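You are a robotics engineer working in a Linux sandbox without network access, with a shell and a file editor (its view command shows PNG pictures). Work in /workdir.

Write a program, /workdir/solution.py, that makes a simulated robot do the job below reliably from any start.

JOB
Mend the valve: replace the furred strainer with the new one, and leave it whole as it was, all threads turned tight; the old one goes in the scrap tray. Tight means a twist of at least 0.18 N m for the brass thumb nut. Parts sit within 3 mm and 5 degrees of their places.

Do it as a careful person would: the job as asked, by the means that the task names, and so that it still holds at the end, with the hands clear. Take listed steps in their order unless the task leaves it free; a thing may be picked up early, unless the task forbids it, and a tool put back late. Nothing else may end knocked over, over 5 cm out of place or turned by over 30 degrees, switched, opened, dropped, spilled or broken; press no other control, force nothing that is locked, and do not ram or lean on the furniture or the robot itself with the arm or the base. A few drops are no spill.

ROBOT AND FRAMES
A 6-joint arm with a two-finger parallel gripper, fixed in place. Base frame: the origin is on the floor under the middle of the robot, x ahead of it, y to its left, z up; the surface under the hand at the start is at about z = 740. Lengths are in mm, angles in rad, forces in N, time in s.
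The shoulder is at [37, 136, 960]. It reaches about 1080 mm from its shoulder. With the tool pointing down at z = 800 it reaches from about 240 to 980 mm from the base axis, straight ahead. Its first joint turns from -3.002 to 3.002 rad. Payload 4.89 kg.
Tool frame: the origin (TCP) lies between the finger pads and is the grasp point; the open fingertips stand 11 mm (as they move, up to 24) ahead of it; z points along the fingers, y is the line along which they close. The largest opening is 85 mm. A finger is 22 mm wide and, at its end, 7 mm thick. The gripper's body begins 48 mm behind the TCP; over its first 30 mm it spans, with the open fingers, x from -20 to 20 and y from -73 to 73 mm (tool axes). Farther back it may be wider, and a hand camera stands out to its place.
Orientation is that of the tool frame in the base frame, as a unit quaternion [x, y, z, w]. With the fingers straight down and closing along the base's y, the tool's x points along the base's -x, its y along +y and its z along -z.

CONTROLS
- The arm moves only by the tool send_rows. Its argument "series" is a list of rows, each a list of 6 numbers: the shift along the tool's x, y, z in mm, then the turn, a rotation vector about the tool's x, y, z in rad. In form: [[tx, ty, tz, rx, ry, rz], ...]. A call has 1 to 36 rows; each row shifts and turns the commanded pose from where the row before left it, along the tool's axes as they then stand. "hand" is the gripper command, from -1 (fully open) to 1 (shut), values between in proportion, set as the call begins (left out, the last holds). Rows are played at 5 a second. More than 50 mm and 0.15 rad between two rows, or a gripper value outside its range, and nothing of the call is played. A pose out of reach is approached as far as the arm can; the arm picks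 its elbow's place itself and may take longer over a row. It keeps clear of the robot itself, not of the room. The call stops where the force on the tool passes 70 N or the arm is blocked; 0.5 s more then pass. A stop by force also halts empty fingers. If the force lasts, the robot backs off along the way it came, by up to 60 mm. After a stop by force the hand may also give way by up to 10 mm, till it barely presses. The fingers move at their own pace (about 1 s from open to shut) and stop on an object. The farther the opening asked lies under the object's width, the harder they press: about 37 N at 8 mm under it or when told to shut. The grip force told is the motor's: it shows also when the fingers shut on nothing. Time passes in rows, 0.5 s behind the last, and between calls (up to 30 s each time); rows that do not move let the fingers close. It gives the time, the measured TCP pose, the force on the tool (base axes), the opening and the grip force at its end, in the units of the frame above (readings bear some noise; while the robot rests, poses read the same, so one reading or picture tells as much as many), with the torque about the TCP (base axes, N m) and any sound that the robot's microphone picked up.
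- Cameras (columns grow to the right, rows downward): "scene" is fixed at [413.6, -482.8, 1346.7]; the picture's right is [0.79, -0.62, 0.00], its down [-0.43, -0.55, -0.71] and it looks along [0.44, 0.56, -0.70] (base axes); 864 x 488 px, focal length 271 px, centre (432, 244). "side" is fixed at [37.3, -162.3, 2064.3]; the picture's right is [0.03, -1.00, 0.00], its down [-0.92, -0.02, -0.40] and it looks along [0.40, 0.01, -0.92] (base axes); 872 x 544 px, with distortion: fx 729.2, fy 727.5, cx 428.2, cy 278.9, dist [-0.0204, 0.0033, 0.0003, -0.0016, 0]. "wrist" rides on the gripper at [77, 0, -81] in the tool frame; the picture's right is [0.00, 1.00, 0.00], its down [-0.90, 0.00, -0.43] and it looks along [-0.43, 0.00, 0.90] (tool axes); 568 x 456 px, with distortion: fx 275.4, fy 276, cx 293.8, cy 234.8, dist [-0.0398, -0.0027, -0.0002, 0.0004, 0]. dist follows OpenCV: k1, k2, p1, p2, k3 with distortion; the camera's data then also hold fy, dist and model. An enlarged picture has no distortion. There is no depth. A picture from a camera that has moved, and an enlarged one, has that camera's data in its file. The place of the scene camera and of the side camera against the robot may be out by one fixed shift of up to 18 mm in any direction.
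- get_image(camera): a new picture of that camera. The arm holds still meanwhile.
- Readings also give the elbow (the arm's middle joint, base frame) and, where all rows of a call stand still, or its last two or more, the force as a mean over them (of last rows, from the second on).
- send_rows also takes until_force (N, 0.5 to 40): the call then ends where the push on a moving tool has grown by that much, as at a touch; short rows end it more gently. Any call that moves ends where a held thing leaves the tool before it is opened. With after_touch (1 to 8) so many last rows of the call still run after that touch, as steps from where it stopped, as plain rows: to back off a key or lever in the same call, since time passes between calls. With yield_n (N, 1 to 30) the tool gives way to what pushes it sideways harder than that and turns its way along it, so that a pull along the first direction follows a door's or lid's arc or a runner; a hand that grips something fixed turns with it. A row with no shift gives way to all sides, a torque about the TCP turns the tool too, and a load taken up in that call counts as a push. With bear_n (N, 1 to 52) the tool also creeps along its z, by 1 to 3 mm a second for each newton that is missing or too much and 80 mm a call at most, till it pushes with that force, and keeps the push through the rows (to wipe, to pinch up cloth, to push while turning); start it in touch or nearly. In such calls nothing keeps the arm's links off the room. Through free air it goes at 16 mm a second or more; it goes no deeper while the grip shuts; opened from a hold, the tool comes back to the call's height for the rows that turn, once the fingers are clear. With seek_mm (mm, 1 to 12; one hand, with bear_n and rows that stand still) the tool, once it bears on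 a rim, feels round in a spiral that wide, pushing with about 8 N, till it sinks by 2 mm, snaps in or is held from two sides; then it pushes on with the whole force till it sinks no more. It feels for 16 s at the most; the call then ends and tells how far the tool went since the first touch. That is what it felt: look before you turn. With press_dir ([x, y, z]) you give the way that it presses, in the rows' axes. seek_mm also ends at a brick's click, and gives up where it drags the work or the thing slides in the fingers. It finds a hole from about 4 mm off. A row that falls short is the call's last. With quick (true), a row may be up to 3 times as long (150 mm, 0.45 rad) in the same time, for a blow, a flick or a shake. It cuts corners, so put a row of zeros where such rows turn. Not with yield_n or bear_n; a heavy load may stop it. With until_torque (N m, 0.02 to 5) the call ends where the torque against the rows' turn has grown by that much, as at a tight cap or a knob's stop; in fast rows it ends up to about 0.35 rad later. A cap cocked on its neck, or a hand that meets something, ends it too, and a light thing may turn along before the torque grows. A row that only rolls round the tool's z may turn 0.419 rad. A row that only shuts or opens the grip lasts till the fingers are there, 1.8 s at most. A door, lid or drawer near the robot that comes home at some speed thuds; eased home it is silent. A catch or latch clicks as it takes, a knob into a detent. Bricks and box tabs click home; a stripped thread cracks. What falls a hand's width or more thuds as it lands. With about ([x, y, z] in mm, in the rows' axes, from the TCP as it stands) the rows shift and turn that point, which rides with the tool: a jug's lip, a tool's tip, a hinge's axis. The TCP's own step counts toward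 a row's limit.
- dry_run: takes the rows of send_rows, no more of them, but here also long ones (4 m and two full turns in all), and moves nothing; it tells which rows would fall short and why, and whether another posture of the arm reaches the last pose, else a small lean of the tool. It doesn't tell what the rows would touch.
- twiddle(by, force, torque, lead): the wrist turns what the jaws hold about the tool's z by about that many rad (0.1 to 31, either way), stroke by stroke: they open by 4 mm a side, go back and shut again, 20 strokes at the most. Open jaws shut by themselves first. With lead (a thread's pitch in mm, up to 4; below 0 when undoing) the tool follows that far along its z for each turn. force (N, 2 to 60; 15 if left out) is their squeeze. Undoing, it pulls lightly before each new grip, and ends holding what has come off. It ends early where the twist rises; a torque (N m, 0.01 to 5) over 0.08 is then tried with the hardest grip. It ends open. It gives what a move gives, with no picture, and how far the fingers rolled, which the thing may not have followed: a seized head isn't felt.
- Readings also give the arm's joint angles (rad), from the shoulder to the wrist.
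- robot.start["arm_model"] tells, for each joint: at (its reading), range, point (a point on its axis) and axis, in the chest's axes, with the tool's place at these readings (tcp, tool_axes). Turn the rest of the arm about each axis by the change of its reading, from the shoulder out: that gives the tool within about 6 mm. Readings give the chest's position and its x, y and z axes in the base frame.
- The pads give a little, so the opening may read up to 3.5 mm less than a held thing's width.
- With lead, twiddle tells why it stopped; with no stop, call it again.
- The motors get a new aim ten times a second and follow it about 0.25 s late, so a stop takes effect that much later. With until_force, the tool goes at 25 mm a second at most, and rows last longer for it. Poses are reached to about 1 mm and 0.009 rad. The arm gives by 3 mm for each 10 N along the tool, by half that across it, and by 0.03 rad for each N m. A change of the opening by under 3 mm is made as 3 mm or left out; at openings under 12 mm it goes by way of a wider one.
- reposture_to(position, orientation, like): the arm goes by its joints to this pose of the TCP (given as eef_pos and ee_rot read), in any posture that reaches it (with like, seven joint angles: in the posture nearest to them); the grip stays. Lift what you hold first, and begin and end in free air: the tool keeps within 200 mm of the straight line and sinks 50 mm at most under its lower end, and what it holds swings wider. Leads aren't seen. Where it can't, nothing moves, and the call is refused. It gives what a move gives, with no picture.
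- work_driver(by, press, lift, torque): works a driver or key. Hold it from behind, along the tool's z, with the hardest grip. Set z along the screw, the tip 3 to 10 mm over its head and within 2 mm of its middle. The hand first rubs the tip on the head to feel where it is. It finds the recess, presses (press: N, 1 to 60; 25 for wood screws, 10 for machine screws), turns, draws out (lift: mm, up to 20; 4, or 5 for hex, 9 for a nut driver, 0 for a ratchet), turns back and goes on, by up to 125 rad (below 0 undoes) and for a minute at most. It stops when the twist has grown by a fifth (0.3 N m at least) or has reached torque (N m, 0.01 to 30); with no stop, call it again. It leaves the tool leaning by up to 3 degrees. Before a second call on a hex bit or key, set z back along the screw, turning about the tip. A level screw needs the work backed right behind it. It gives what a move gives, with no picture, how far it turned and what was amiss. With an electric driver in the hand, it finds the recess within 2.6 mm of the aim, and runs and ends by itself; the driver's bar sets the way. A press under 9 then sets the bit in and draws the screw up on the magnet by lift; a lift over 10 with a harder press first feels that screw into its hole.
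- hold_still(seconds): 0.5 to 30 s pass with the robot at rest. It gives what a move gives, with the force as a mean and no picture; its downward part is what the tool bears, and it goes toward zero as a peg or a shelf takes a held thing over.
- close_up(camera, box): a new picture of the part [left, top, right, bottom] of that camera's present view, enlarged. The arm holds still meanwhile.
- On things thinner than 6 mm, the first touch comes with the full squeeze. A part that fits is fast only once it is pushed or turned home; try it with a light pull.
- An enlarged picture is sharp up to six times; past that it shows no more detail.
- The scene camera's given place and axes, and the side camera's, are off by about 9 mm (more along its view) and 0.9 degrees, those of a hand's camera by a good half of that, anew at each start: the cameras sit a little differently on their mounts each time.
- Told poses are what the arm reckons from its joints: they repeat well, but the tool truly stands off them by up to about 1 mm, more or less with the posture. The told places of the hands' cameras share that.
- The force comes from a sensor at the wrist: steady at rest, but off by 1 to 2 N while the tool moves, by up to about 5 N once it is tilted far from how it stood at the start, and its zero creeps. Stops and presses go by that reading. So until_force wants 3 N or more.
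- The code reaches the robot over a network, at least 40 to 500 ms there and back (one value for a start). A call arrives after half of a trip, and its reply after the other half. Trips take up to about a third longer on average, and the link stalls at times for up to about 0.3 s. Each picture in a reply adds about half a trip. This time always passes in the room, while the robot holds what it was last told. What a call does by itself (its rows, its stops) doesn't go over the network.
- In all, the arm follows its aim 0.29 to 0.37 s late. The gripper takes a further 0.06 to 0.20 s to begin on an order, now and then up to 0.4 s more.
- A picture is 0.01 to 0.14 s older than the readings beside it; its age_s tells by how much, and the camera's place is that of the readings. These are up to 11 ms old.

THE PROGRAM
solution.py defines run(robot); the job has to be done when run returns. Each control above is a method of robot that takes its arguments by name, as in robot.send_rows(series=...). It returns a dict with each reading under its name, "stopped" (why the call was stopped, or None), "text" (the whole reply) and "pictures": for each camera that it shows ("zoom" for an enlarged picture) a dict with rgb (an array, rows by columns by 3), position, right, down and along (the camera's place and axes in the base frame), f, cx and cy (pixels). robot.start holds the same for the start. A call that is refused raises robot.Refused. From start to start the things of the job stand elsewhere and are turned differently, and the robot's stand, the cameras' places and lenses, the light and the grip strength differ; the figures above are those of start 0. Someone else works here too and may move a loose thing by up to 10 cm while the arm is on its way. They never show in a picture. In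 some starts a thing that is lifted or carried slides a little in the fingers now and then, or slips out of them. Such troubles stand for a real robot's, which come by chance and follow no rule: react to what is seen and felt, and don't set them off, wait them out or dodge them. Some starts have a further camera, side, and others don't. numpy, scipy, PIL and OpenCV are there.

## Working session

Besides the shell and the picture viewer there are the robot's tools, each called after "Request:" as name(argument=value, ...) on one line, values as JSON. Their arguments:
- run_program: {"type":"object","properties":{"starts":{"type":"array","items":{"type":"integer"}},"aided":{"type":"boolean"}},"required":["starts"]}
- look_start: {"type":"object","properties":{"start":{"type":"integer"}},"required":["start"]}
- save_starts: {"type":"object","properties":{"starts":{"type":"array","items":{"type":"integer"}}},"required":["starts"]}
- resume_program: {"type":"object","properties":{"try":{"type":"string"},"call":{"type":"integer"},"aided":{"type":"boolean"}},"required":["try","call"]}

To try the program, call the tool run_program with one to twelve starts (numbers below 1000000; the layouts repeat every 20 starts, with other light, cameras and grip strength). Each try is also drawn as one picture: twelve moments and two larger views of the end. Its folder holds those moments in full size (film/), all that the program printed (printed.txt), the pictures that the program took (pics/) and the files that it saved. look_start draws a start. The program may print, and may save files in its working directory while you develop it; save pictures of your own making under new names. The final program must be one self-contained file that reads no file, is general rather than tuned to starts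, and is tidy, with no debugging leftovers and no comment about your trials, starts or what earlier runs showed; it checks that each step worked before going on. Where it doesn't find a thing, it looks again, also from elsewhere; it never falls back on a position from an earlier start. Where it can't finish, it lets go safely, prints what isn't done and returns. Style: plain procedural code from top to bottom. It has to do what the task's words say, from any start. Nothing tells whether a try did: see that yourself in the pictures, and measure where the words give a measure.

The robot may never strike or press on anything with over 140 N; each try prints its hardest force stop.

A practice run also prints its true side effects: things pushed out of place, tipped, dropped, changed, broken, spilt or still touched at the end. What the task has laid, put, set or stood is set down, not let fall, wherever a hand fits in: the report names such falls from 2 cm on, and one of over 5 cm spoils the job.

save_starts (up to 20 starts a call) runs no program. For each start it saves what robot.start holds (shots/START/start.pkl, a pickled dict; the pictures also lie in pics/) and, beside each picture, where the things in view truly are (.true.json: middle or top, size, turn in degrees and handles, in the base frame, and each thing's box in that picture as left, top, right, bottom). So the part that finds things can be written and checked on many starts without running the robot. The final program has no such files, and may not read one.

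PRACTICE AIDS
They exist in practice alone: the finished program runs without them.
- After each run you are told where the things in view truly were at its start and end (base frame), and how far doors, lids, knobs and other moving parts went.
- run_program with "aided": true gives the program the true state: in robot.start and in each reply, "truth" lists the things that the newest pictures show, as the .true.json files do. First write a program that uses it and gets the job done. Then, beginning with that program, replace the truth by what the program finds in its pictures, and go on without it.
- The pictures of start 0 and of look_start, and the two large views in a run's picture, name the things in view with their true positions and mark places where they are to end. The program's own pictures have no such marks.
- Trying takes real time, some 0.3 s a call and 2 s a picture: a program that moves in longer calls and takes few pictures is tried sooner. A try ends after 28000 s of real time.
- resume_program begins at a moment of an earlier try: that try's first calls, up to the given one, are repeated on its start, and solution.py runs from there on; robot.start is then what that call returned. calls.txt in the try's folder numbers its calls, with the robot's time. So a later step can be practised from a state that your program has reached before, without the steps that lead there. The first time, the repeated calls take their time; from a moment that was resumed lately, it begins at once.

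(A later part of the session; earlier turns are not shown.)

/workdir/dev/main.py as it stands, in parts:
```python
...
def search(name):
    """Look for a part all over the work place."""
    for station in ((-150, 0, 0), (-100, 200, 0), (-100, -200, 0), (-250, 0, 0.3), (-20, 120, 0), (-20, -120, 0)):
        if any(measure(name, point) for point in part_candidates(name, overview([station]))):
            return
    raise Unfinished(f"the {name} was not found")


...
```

Request:
run_program(starts=[1010,1011,1012,1013,1014,1015,1016,1017,1018,1019])

```text
start 1010: the program ran to its end; ended at 733 s after 384 calls; force stops 0; side effects: none; picture: runs/049_start1010/film.png
truly, at the start (base frame, mm): new strainer middle [699.0, -24.0, 749.0], turned 47.0 degrees; blue bumper ring middle [559.0, 10.0, 858.0], turned -90.0 degrees; spray face middle [559.0, 10.0, 876.0], turned -90.0 degrees; brass thumb nut middle [559.0, 10.0, 889.0], turned -90.0 degrees; scrap tray top [639.0, -162.0, 744.0], turned -80.0 degrees; scrap tray middle [639.0, -162.0, 752.0], turned -80.0 degrees
truly, at the end (base frame, mm): new strainer middle [560.0, 10.0, 853.0], turned 48.0 degrees; blue bumper ring middle [560.0, 11.0, 858.0], turned -111.0 degrees; spray face middle [559.0, 10.0, 876.0], turned -81.0 degrees; brass thumb nut middle [559.0, 10.0, 889.0], turned -29.0 degrees; furred strainer middle [640.0, -163.0, 753.0], turned -103.0 degrees; scrap tray top [639.0, -162.0, 744.0], turned -80.0 degrees; scrap tray middle [639.0, -162.0, 752.0], turned -80.0 degrees; leaflet middle [887.0, -67.0, 873.0], turned -102.0 degrees
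The valve is mended and its nut is tight; the furred strainer is in the scrap tray.

start 1011: the program ran to its end; ended at 765 s after 404 calls; force stops 0; side effects: none; picture: runs/049_start1011/film.png
truly, at the start (base frame, mm): new strainer middle [554.0, 261.0, 749.0], turned 134.0 degrees; blue bumper ring middle [609.0, 60.0, 858.0], turned -90.0 degrees; spray face middle [609.0, 60.0, 876.0], turned -90.0 degrees; brass thumb nut middle [609.0, 60.0, 889.0], turned -90.0 degrees; scrap tray top [668.0, -115.0, 744.0], turned -97.0 degrees; scrap tray middle [668.0, -115.0, 752.0], turned -97.0 degrees
truly, at the end (base frame, mm): new strainer middle [609.0, 60.0, 853.0], turned 134.0 degrees; blue bumper ring middle [608.0, 59.0, 858.0], turned -73.0 degrees; spray face middle [609.0, 60.0, 876.0], turned -49.0 degrees; brass thumb nut middle [609.0, 60.0, 889.0], turned -44.0 degrees; furred strainer middle [669.0, -118.0, 753.0], turned -104.0 degrees; scrap tray top [668.0, -115.0, 744.0], turned -97.0 degrees; scrap tray middle [668.0, -115.0, 752.0], turned -97.0 degrees; leaflet middle [955.0, 59.0, 873.0], turned -97.0 degrees
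The valve is mended and its nut is tight; the furred strainer is in the scrap tray.

start 1012: the program ran to its end; ended at 734 s after 403 calls; force stops 0; side effects: none; picture: runs/049_start1012/film.png
truly, at the start (base frame, mm): new strainer middle [699.0, 250.0, 749.0], turned -18.0 degrees; blue bumper ring middle [609.0, 60.0, 858.0], turned -90.0 degrees; spray face middle [609.0, 60.0, 876.0], turned -90.0 degrees; brass thumb nut middle [609.0, 60.0, 889.0], turned -90.0 degrees; scrap tray top [499.0, -135.0, 744.0], turned -120.0 degrees; scrap tray middle [499.0, -135.0, 752.0], turned -120.0 degrees
truly, at the end (base frame, mm): new strainer middle [609.0, 60.0, 853.0], turned -11.0 degrees; blue bumper ring middle [609.0, 60.0, 858.0], turned -86.0 degrees; spray face middle [609.0, 60.0, 876.0], turned -103.0 degrees; brass thumb nut middle [609.0, 60.0, 889.0], turned -45.0 degrees; furred strainer middle [500.0, -135.0, 753.0], turned -68.0 degrees; scrap tray top [499.0, -135.0, 744.0], turned -120.0 degrees; leaflet middle [885.0, 147.0, 873.0], turned -101.0 degrees; scrap tray middle [499.0, -135.0, 752.0], turned -120.0 degrees
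The valve is mended and its nut is tight; the furred strainer is in the scrap tray.

start 1013: the program ran to its end; ended at 798 s after 401 calls; force stops 0; side effects: none; picture: runs/049_start1013/film.png
truly, at the start (base frame, mm): new strainer middle [510.0, -155.0, 749.0], turned -54.0 degrees; blue bumper ring middle [559.0, -40.0, 858.0], turned -90.0 degrees; spray face middle [559.0, -40.0, 876.0], turned -90.0 degrees; brass thumb nut middle [559.0, -40.0, 889.0], turned -90.0 degrees; scrap tray top [579.0, -269.0, 744.0], turned -95.0 degrees
truly, at the end (base frame, mm): new strainer middle [559.0, -39.0, 853.0], turned -54.0 degrees; blue bumper ring middle [559.0, -40.0, 858.0], turned -106.0 degrees; spray face middle [558.0, -40.0, 876.0], turned -78.0 degrees; brass thumb nut middle [559.0, -40.0, 889.0], turned -26.0 degrees; furred strainer middle [580.0, -271.0, 753.0], turned -110.0 degrees; scrap tray top [579.0, -269.0, 744.0], turned -95.0 degrees; leaflet middle [793.0, -31.0, 873.0], turned -88.0 degrees; scrap tray middle [579.0, -269.0, 752.0], turned -95.0 degrees
The valve is mended and its nut is tight; the furred strainer is in the scrap tray.

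start 1014: the program ran to its end; ended at 786 s after 384 calls; force stops 0; side effects: none; picture: runs/049_start1014/film.png
truly, at the start (base frame, mm): new strainer middle [697.0, 123.0, 749.0], turned -34.0 degrees; blue bumper ring middle [659.0, 10.0, 858.0], turned -90.0 degrees; spray face middle [659.0, 10.0, 876.0], turned -90.0 degrees; brass thumb nut middle [659.0, 10.0, 889.0], turned -90.0 degrees; scrap tray top [733.0, -158.0, 744.0], turned -68.0 degrees
truly, at the end (base frame, mm): new strainer middle [660.0, 10.0, 853.0], turned -35.0 degrees; blue bumper ring middle [659.0, 10.0, 858.0], turned -83.0 degrees; spray face middle [659.0, 10.0, 876.0], turned -108.0 degrees; brass thumb nut middle [659.0, 10.0, 889.0], turned -27.0 degrees; furred strainer middle [735.0, -160.0, 753.0], turned -101.0 degrees; scrap tray top [733.0, -158.0, 744.0], turned -68.0 degrees; scrap tray middle [733.0, -158.0, 752.0], turned -68.0 degrees; leaflet middle [992.0, 23.0, 873.0], turned -97.0 degrees
The valve is mended and its nut is tight; the furred strainer is in the scrap tray.

start 1015: the program ran to its end; ended at 679 s after 386 calls; force stops 0; side effects: none; picture: runs/049_start1015/film.png
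truly, at the start (base frame, mm): new strainer middle [394.0, 36.0, 749.0], turned 45.0 degrees; blue bumper ring middle [509.0, 60.0, 858.0], turned -90.0 degrees; spray face middle [509.0, 60.0, 876.0], turned -90.0 degrees; brass thumb nut middle [509.0, 60.0, 889.0], turned -90.0 degrees; scrap tray top [522.0, -124.0, 744.0], turned -92.0 degrees; leaflet middle [764.0, 132.0, 873.0], turned -104.0 degrees; scrap tray middle [522.0, -124.0, 752.0], turned -92.0 degrees
truly, at the end (base frame, mm): new strainer middle [509.0, 60.0, 853.0], turned 46.0 degrees; blue bumper ring middle [510.0, 61.0, 858.0], turned -110.0 degrees; spray face middle [509.0, 61.0, 876.0], turned -78.0 degrees; brass thumb nut middle [509.0, 60.0, 888.0], turned -41.0 degrees; furred strainer middle [524.0, -126.0, 753.0], turned -108.0 degrees; scrap tray top [522.0, -124.0, 744.0], turned -92.0 degrees; leaflet middle [764.0, 132.0, 873.0], turned -104.0 degrees; scrap tray middle [522.0, -124.0, 752.0], turned -92.0 degrees
The valve is mended and its nut is tight; the furred strainer is in the scrap tray.

start 1016: the program ran to its end; ended at 705 s after 383 calls; force stops 0; side effects: none; picture: runs/049_start1016/film.png
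truly, at the start (base frame, mm): new strainer middle [559.0, 55.0, 749.0], turned -116.0 degrees; blue bumper ring middle [659.0, 10.0, 858.0], turned -90.0 degrees; spray face middle [659.0, 10.0, 876.0], turned -90.0 degrees; brass thumb nut middle [659.0, 10.0, 889.0], turned -90.0 degrees; scrap tray top [625.0, -224.0, 744.0], turned -92.0 degrees; scrap tray middle [625.0, -224.0, 752.0], turned -92.0 degrees
truly, at the end (base frame, mm): new strainer middle [659.0, 11.0, 853.0], turned -116.0 degrees; blue bumper ring middle [660.0, 11.0, 858.0], turned -81.0 degrees; spray face middle [659.0, 10.0, 876.0], turned -97.0 degrees; brass thumb nut middle [659.0, 10.0, 889.0], turned -19.0 degrees; furred strainer middle [626.0, -226.0, 753.0], turned -110.0 degrees; scrap tray top [625.0, -224.0, 744.0], turned -92.0 degrees; scrap tray middle [625.0, -224.0, 752.0], turned -92.0 degrees; leaflet middle [964.0, 123.0, 873.0], turned -71.0 degrees
The valve is mended and its nut is tight; the furred strainer is in the scrap tray.

start 1017: the program ran to its end; ended at 852 s after 409 calls; force stops 0; side effects: none; picture: runs/049_start1017/film.png
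truly, at the start (base frame, mm): new strainer middle [630.0, 137.0, 749.0], turned -46.0 degrees; blue bumper ring middle [659.0, 10.0, 858.0], turned -90.0 degrees; spray face middle [659.0, 10.0, 876.0], turned -90.0 degrees; brass thumb nut middle [659.0, 10.0, 889.0], turned -90.0 degrees; scrap tray top [542.0, -230.0, 744.0], turned -121.0 degrees; scrap tray middle [542.0, -230.0, 752.0], turned -121.0 degrees
truly, at the end (base frame, mm): new strainer middle [659.0, 11.0, 853.0], turned -46.0 degrees; blue bumper ring middle [658.0, 11.0, 858.0], turned -67.0 degrees; spray face middle [659.0, 11.0, 876.0], turned -105.0 degrees; brass thumb nut middle [659.0, 10.0, 889.0], turned -77.0 degrees; furred strainer middle [544.0, -230.0, 753.0], turned -69.0 degrees; scrap tray top [542.0, -230.0, 744.0], turned -121.0 degrees; leaflet middle [905.0, 68.0, 873.0], turned -82.0 degrees; scrap tray middle [542.0, -230.0, 752.0], turned -121.0 degrees
The valve is mended and its nut is tight; the furred strainer is in the scrap tray.

start 1018: the program ran to its end; ended at 801 s after 381 calls; force stops 0; side effects: none; picture: runs/049_start1018/film.png
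truly, at the start (base frame, mm): new strainer middle [507.0, 188.0, 749.0], turned 65.0 degrees; blue bumper ring middle [609.0, 60.0, 858.0], turned -90.0 degrees; spray face middle [609.0, 60.0, 876.0], turned -90.0 degrees; brass thumb nut middle [609.0, 60.0, 889.0], turned -90.0 degrees; scrap tray top [559.0, -128.0, 744.0], turned -80.0 degrees; leaflet middle [828.0, 124.0, 873.0], turned -95.0 degrees
truly, at the end (base frame, mm): new strainer middle [609.0, 60.0, 853.0], turned 71.0 degrees; blue bumper ring middle [609.0, 61.0, 858.0], turned -112.0 degrees; spray face middle [609.0, 60.0, 876.0], turned -93.0 degrees; brass thumb nut middle [609.0, 60.0, 889.0], turned -34.0 degrees; furred strainer middle [561.0, -129.0, 753.0], turned -108.0 degrees; scrap tray top [559.0, -128.0, 744.0], turned -80.0 degrees; leaflet middle [828.0, 124.0, 873.0], turned -95.0 degrees; scrap tray middle [559.0, -128.0, 752.0], turned -80.0 degrees
The valve is mended and its nut is tight; the furred strainer is in the scrap tray.

start 1019: the program ran to its end; ended at 716 s after 385 calls; force stops 0; side effects: none; picture: runs/049_start1019/film.png
truly, at the start (base frame, mm): new strainer middle [585.0, 194.0, 749.0], turned -164.0 degrees; blue bumper ring middle [559.0, 60.0, 858.0], turned -90.0 degrees; spray face middle [559.0, 60.0, 876.0], turned -90.0 degrees; brass thumb nut middle [559.0, 60.0, 889.0], turned -90.0 degrees; scrap tray top [461.0, -188.0, 744.0], turned -64.0 degrees; scrap tray middle [461.0, -188.0, 752.0], turned -64.0 degrees
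truly, at the end (base frame, mm): new strainer middle [560.0, 61.0, 853.0], turned -165.0 degrees; blue bumper ring middle [559.0, 60.0, 858.0], turned -111.0 degrees; spray face middle [559.0, 60.0, 876.0], turned -66.0 degrees; brass thumb nut middle [559.0, 60.0, 889.0], turned -74.0 degrees; furred strainer middle [462.0, -191.0, 753.0], turned -74.0 degrees; scrap tray top [461.0, -188.0, 744.0], turned -64.0 degrees; leaflet middle [749.0, 34.0, 873.0], turned -90.0 degrees; scrap tray middle [461.0, -188.0, 752.0], turned -64.0 degrees
The valve is mended and its nut is tight; the furred strainer is in the scrap tray.
```

```bash
cd /workdir && ls runs/048_start1008 | head; head -3 runs/048_start1008/calls.txt; cmp solution.py dev/main.py && echo same
```

```text
calls.txt
film
film.png
pics
printed.txt
solution.py
1 2.5 s send_rows
2 2.6 s close_up
3 4.4 s send_rows
same
```

```bash
cd /workdir && cat > /tmp/seq.py <<'EOF'
import glob,json,numpy as np,cv2,re
tiles=[]
for d in sorted(glob.glob('runs/04[89]_*')):
    calls=[l.split() for l in open(d+'/calls.txt') if l.split() and l.split()[0].isdigit()]
    s='';n=0
    for c in calls:
        k=c[-1]
        if k=='send_rows': n+=1; continue
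        s+=(str(n) if n else '')+{'close_up':'z','get_image':'w','dry_run':'D'}.get(k,'?'); n=0
    s+=str(n)
    print(d[-4:], s[s.rfind('w',0,60)+1:])
EOF
python3 /tmp/seq.py
```

```text
1000 2z1zD3z11z2z1zD3z11z2z1zD3z11z2z1zD3z11z2z1zD3z96z1z2
1001 2z1zD3z11z2z1z2wD3z11z2z1zD3z11z2z1zD3z11z2z1zD3z90z1z2
1002 2z1zD3z11z2z1zD3z11z2z1zD3z11z2z1zD3z11z2z1zD3z93z1z2
1003 2z1zD3z11z2z1zD3z11z2z1zD3z11z2z1zD3z11z2z1zD3z95z1z2
1004 2z1zD3z11z2z1zD3z11z2z1zD3z3z1z1z1zD3z11z2z1zD3z11z2z1zD3z93z1z2
1005 2z1zD3z3z1z1z1zD3z11z2z1z2wD3z11z2z1zD3z11z2z1zD3z11z2z1zD3z97z1z2
1006 2z1zD3z11z2z1zD3z11z2z1zD3z11z2z1zD3z11z2z1zD3z88z1z2
1007 2z1zD3z11z2z1zD3z11z2z1zD3z11z2z1z2wD3z11z2z1zD3z95z1z2
1008 2z1zD3z11z2z1zD3z4D8z1zD3z11z2z1zD3z11z2z1zD3z11z2z1zD3z94z1z2
1009 2z1zD3z11z2z1zD3z11z2z1zD3z11z2z1zD3z11z2z1zD3z94z1z2
1010 2z1zD3z11z2z1zD3z11z2z1zD3z11z2z1zD3z11z2z1zD3z95z1z2
1011 2z1zD3z11z2z1zD3z9z1z1z1zD3z11z2z1zD3z11z2z1zD3z11z2z1zD3z94z1z2
1012 2z1zD3z11z2z1zD3z11z2z1zD3z11z2z1zD3z11z2z1zD3z9z1z1z1zD3z94z1z2
1013 D3z11z2z1zD3z11z2z1zD3z3z1z1z1zD3z11z2z1zD3z11z2z1zD3z94z1z2
1014 2z1zD3z11z2z1zD3z11z2z1zD3z11z2z1zD3z11z2z1zD3z95z1z2
1015 2z1zD3z11z2z1zD3z11z2z1zD3z11z2z1zD3z11z2z1zD3z97z1z2
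1016 2z1zD3z11z2z1zD3z11z2z1zD3z11z2z1zD3z11z2z1zD3z94z1z2
1017 2z1zD3z11z2z1z2wD3z11z2z1zD3z11z2z1zD3z4D8z1zD3z11z2z1zD3z94z1z2
1018 2z1zD3z11z2z1zD3z11z2z1zD3z11z2z1zD3z11z2z1zD3z93z1z2
1019 2z1zD3z11z2z1zD3z11z2z1zD3z11z2z1zD3z11z2z1zD3z94z1z2
```

View /workdir/runs/049_start1017/film.png

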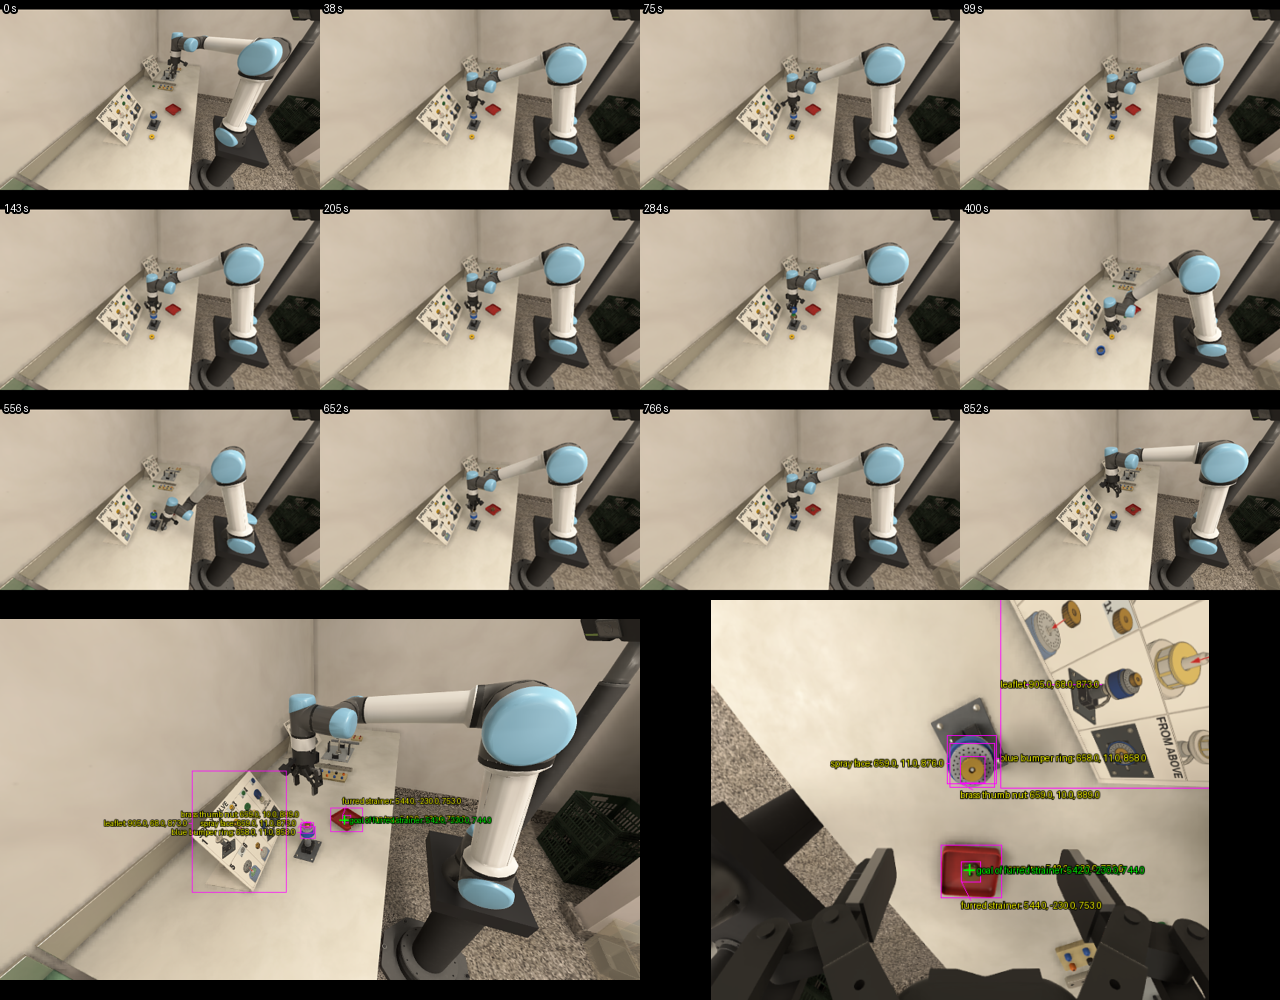

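```bash
cd /workdir && cat > /tmp/seq.py <<'EOF'
import glob,json,numpy as np,cv2,re
tiles=[]
for d in sorted(glob.glob('runs/04[89]_*')):
    calls=[l.split() for l in open(d+'/calls.txt') if l.split() and l.split()[0].isdigit()]
    s='';n=0; after=[]; k_z=0
    for c in calls:
        k=c[-1]
        if k=='send_rows': n+=1; continue
        if k=='close_up':
            if n in (11,12,13) and s.endswith('z'): after.append(k_z)
            k_z+=1
        s+=(str(n) if n else '')+{'close_up':'z','get_image':'w','dry_run':'D'}.get(k,'?'); n=0
    m=re.search(r'z[5-9]\dD',s); print(d[-4:], s[m.start():][:62], len(after))
    files=sorted(glob.glob(d+'/pics/*_zoom.png'))
    def crop(f):
        im=cv2.imread(f); h,w=im.shape[:2]; return cv2.resize(im[h//2-int(h*.42):h//2+int(h*.42), w//2-int(h*.42):w//2+int(h*.42)],(150,150))
    t=np.vstack([crop(files[i]) for i in after[-4:][:3:2]]+[crop(files[after[-1]])]); cv2.putText(t,d[-4:],(2,14),0,0.5,(0,0,255),1); tiles.append(t)
cv2.imwrite('v/m.jpg',np.vstack([np.hstack(tiles[:10]),np.hstack(tiles[10:])]))
EOF
python3 /tmp/seq.py
```

```text
1000 z75D13D13D13D7w7D8z1z2w2z1zD3z11z2z1zD3z11z2z1zD3z11z2z1zD3z11 4
1001 z75D13D13D13D7w7D8z1z2w2z1zD3z11z2z1z2wD3z11z2z1zD3z11z2z1zD3z 4
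1002 z74D13D13D13D7w7D8z1z2w2z1zD3z11z2z1zD3z11z2z1zD3z11z2z1zD3z11 4
1003 z74D13D13D13D7w7D8z1z2w2z1zD3z11z2z1zD3z11z2z1zD3z11z2z1zD3z11 4
1004 z75D13D13D13D7w7D8z1z2w2z1zD3z11z2z1zD3z11z2z1zD3z3z1z1z1zD3z1 4
1005 z74D13D13D13D7w7D8z1z2w2z1zD3z3z1z1z1zD3z11z2z1z2wD3z11z2z1zD3 4
1006 z75D13D13D13D7w7D8z1z2w2z1zD3z11z2z1zD3z11z2z1zD3z11z2z1zD3z11 4
1007 z75D13D13D13D7w7D8z1z2w2z1zD3z11z2z1zD3z11z2z1zD3z11z2z1z2wD3z 4
1008 z75D13D13D13D5z1z2w7D8z1z2w2z1zD3z11z2z1zD3z4D8z1zD3z11z2z1zD3 4
1009 z75D13D13D13D7w7D8z1z2w2z1zD3z11z2z1zD3z11z2z1zD3z11z2z1zD3z11 4
1010 z75D13D13D13D7w7D8z1z2w2z1zD3z11z2z1zD3z11z2z1zD3z11z2z1zD3z11 4
1011 z75D13D13D13D7w7D8z1z2w2z1zD3z11z2z1zD3z9z1z1z1zD3z11z2z1zD3z1 4
1012 z74D13D13D13D7w7D8z1z2w2z1zD3z11z2z1zD3z11z2z1zD3z11z2z1zD3z11 4
1013 z75D13D13D13D7w7D8z1z2w2z1z2wD3z11z2z1zD3z11z2z1zD3z3z1z1z1zD3 4
1014 z75D13D13D13D7w7D8z1z2w2z1zD3z11z2z1zD3z11z2z1zD3z11z2z1zD3z11 4
1015 z75D13D13D13D7w7D8z1z2w2z1zD3z11z2z1zD3z11z2z1zD3z11z2z1zD3z11 4
1016 z75D13D13D13D7w7D8z1z2w2z1zD3z11z2z1zD3z11z2z1zD3z11z2z1zD3z11 4
1017 z75D13D5z1z7D13D7w7D8z1z2w2z1zD3z11z2z1z2wD3z11z2z1zD3z11z2z1z 4
1018 z74D13D13D13D7w7D8z1z2w2z1zD3z11z2z1zD3z11z2z1zD3z11z2z1zD3z11 4
1019 z75D13D5z1z7D13D7w7D8z1z2w2z1zD3z11z2z1zD3z11z2z1zD3z11z2z1zD3 4
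```

View /workdir/v/m.jpg

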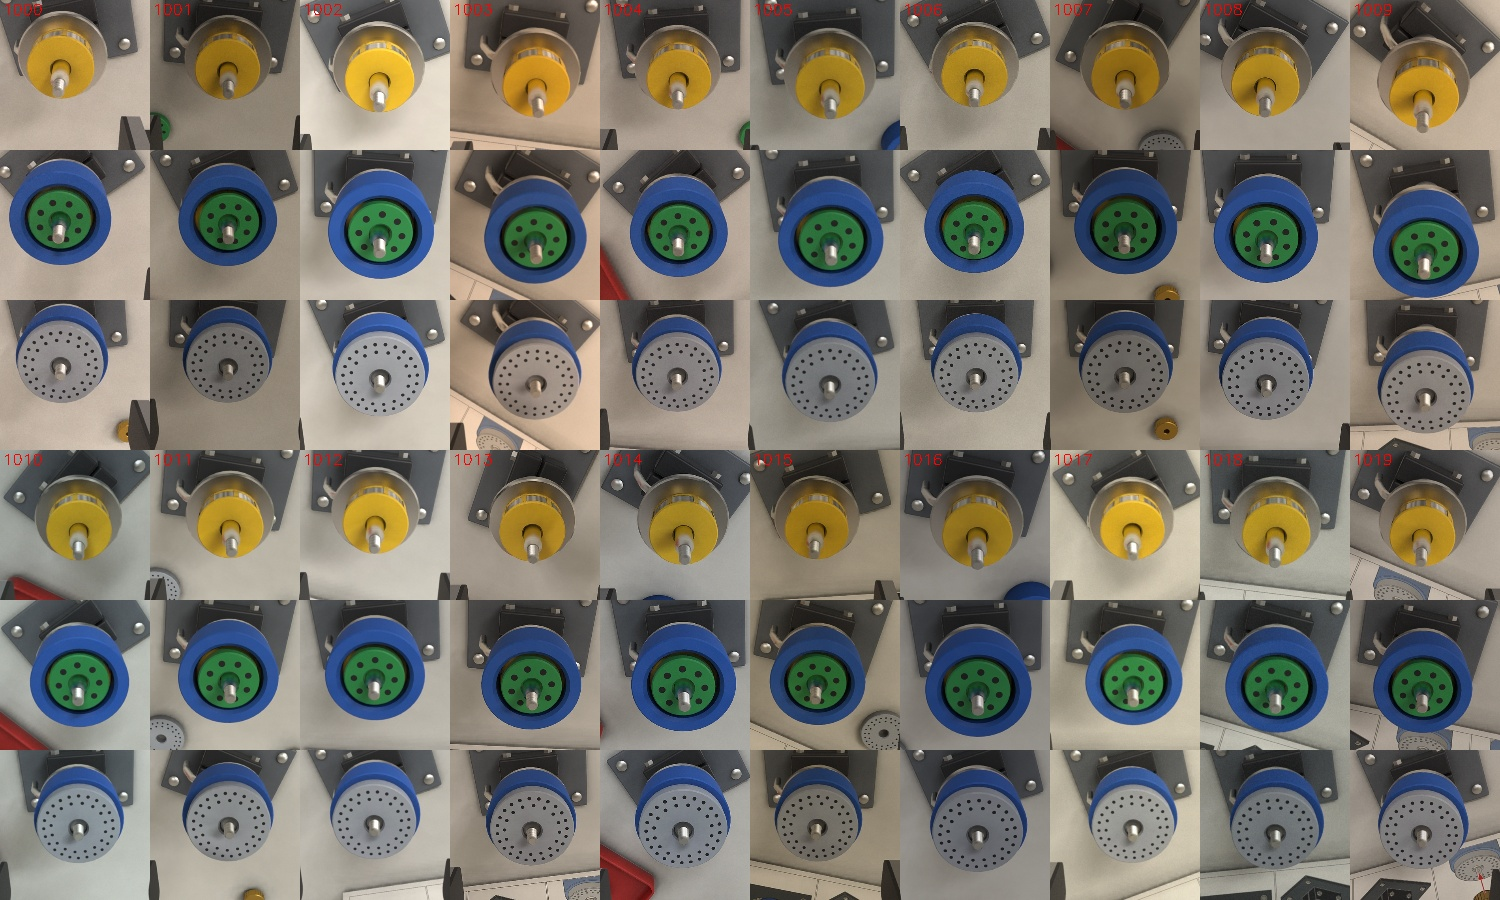

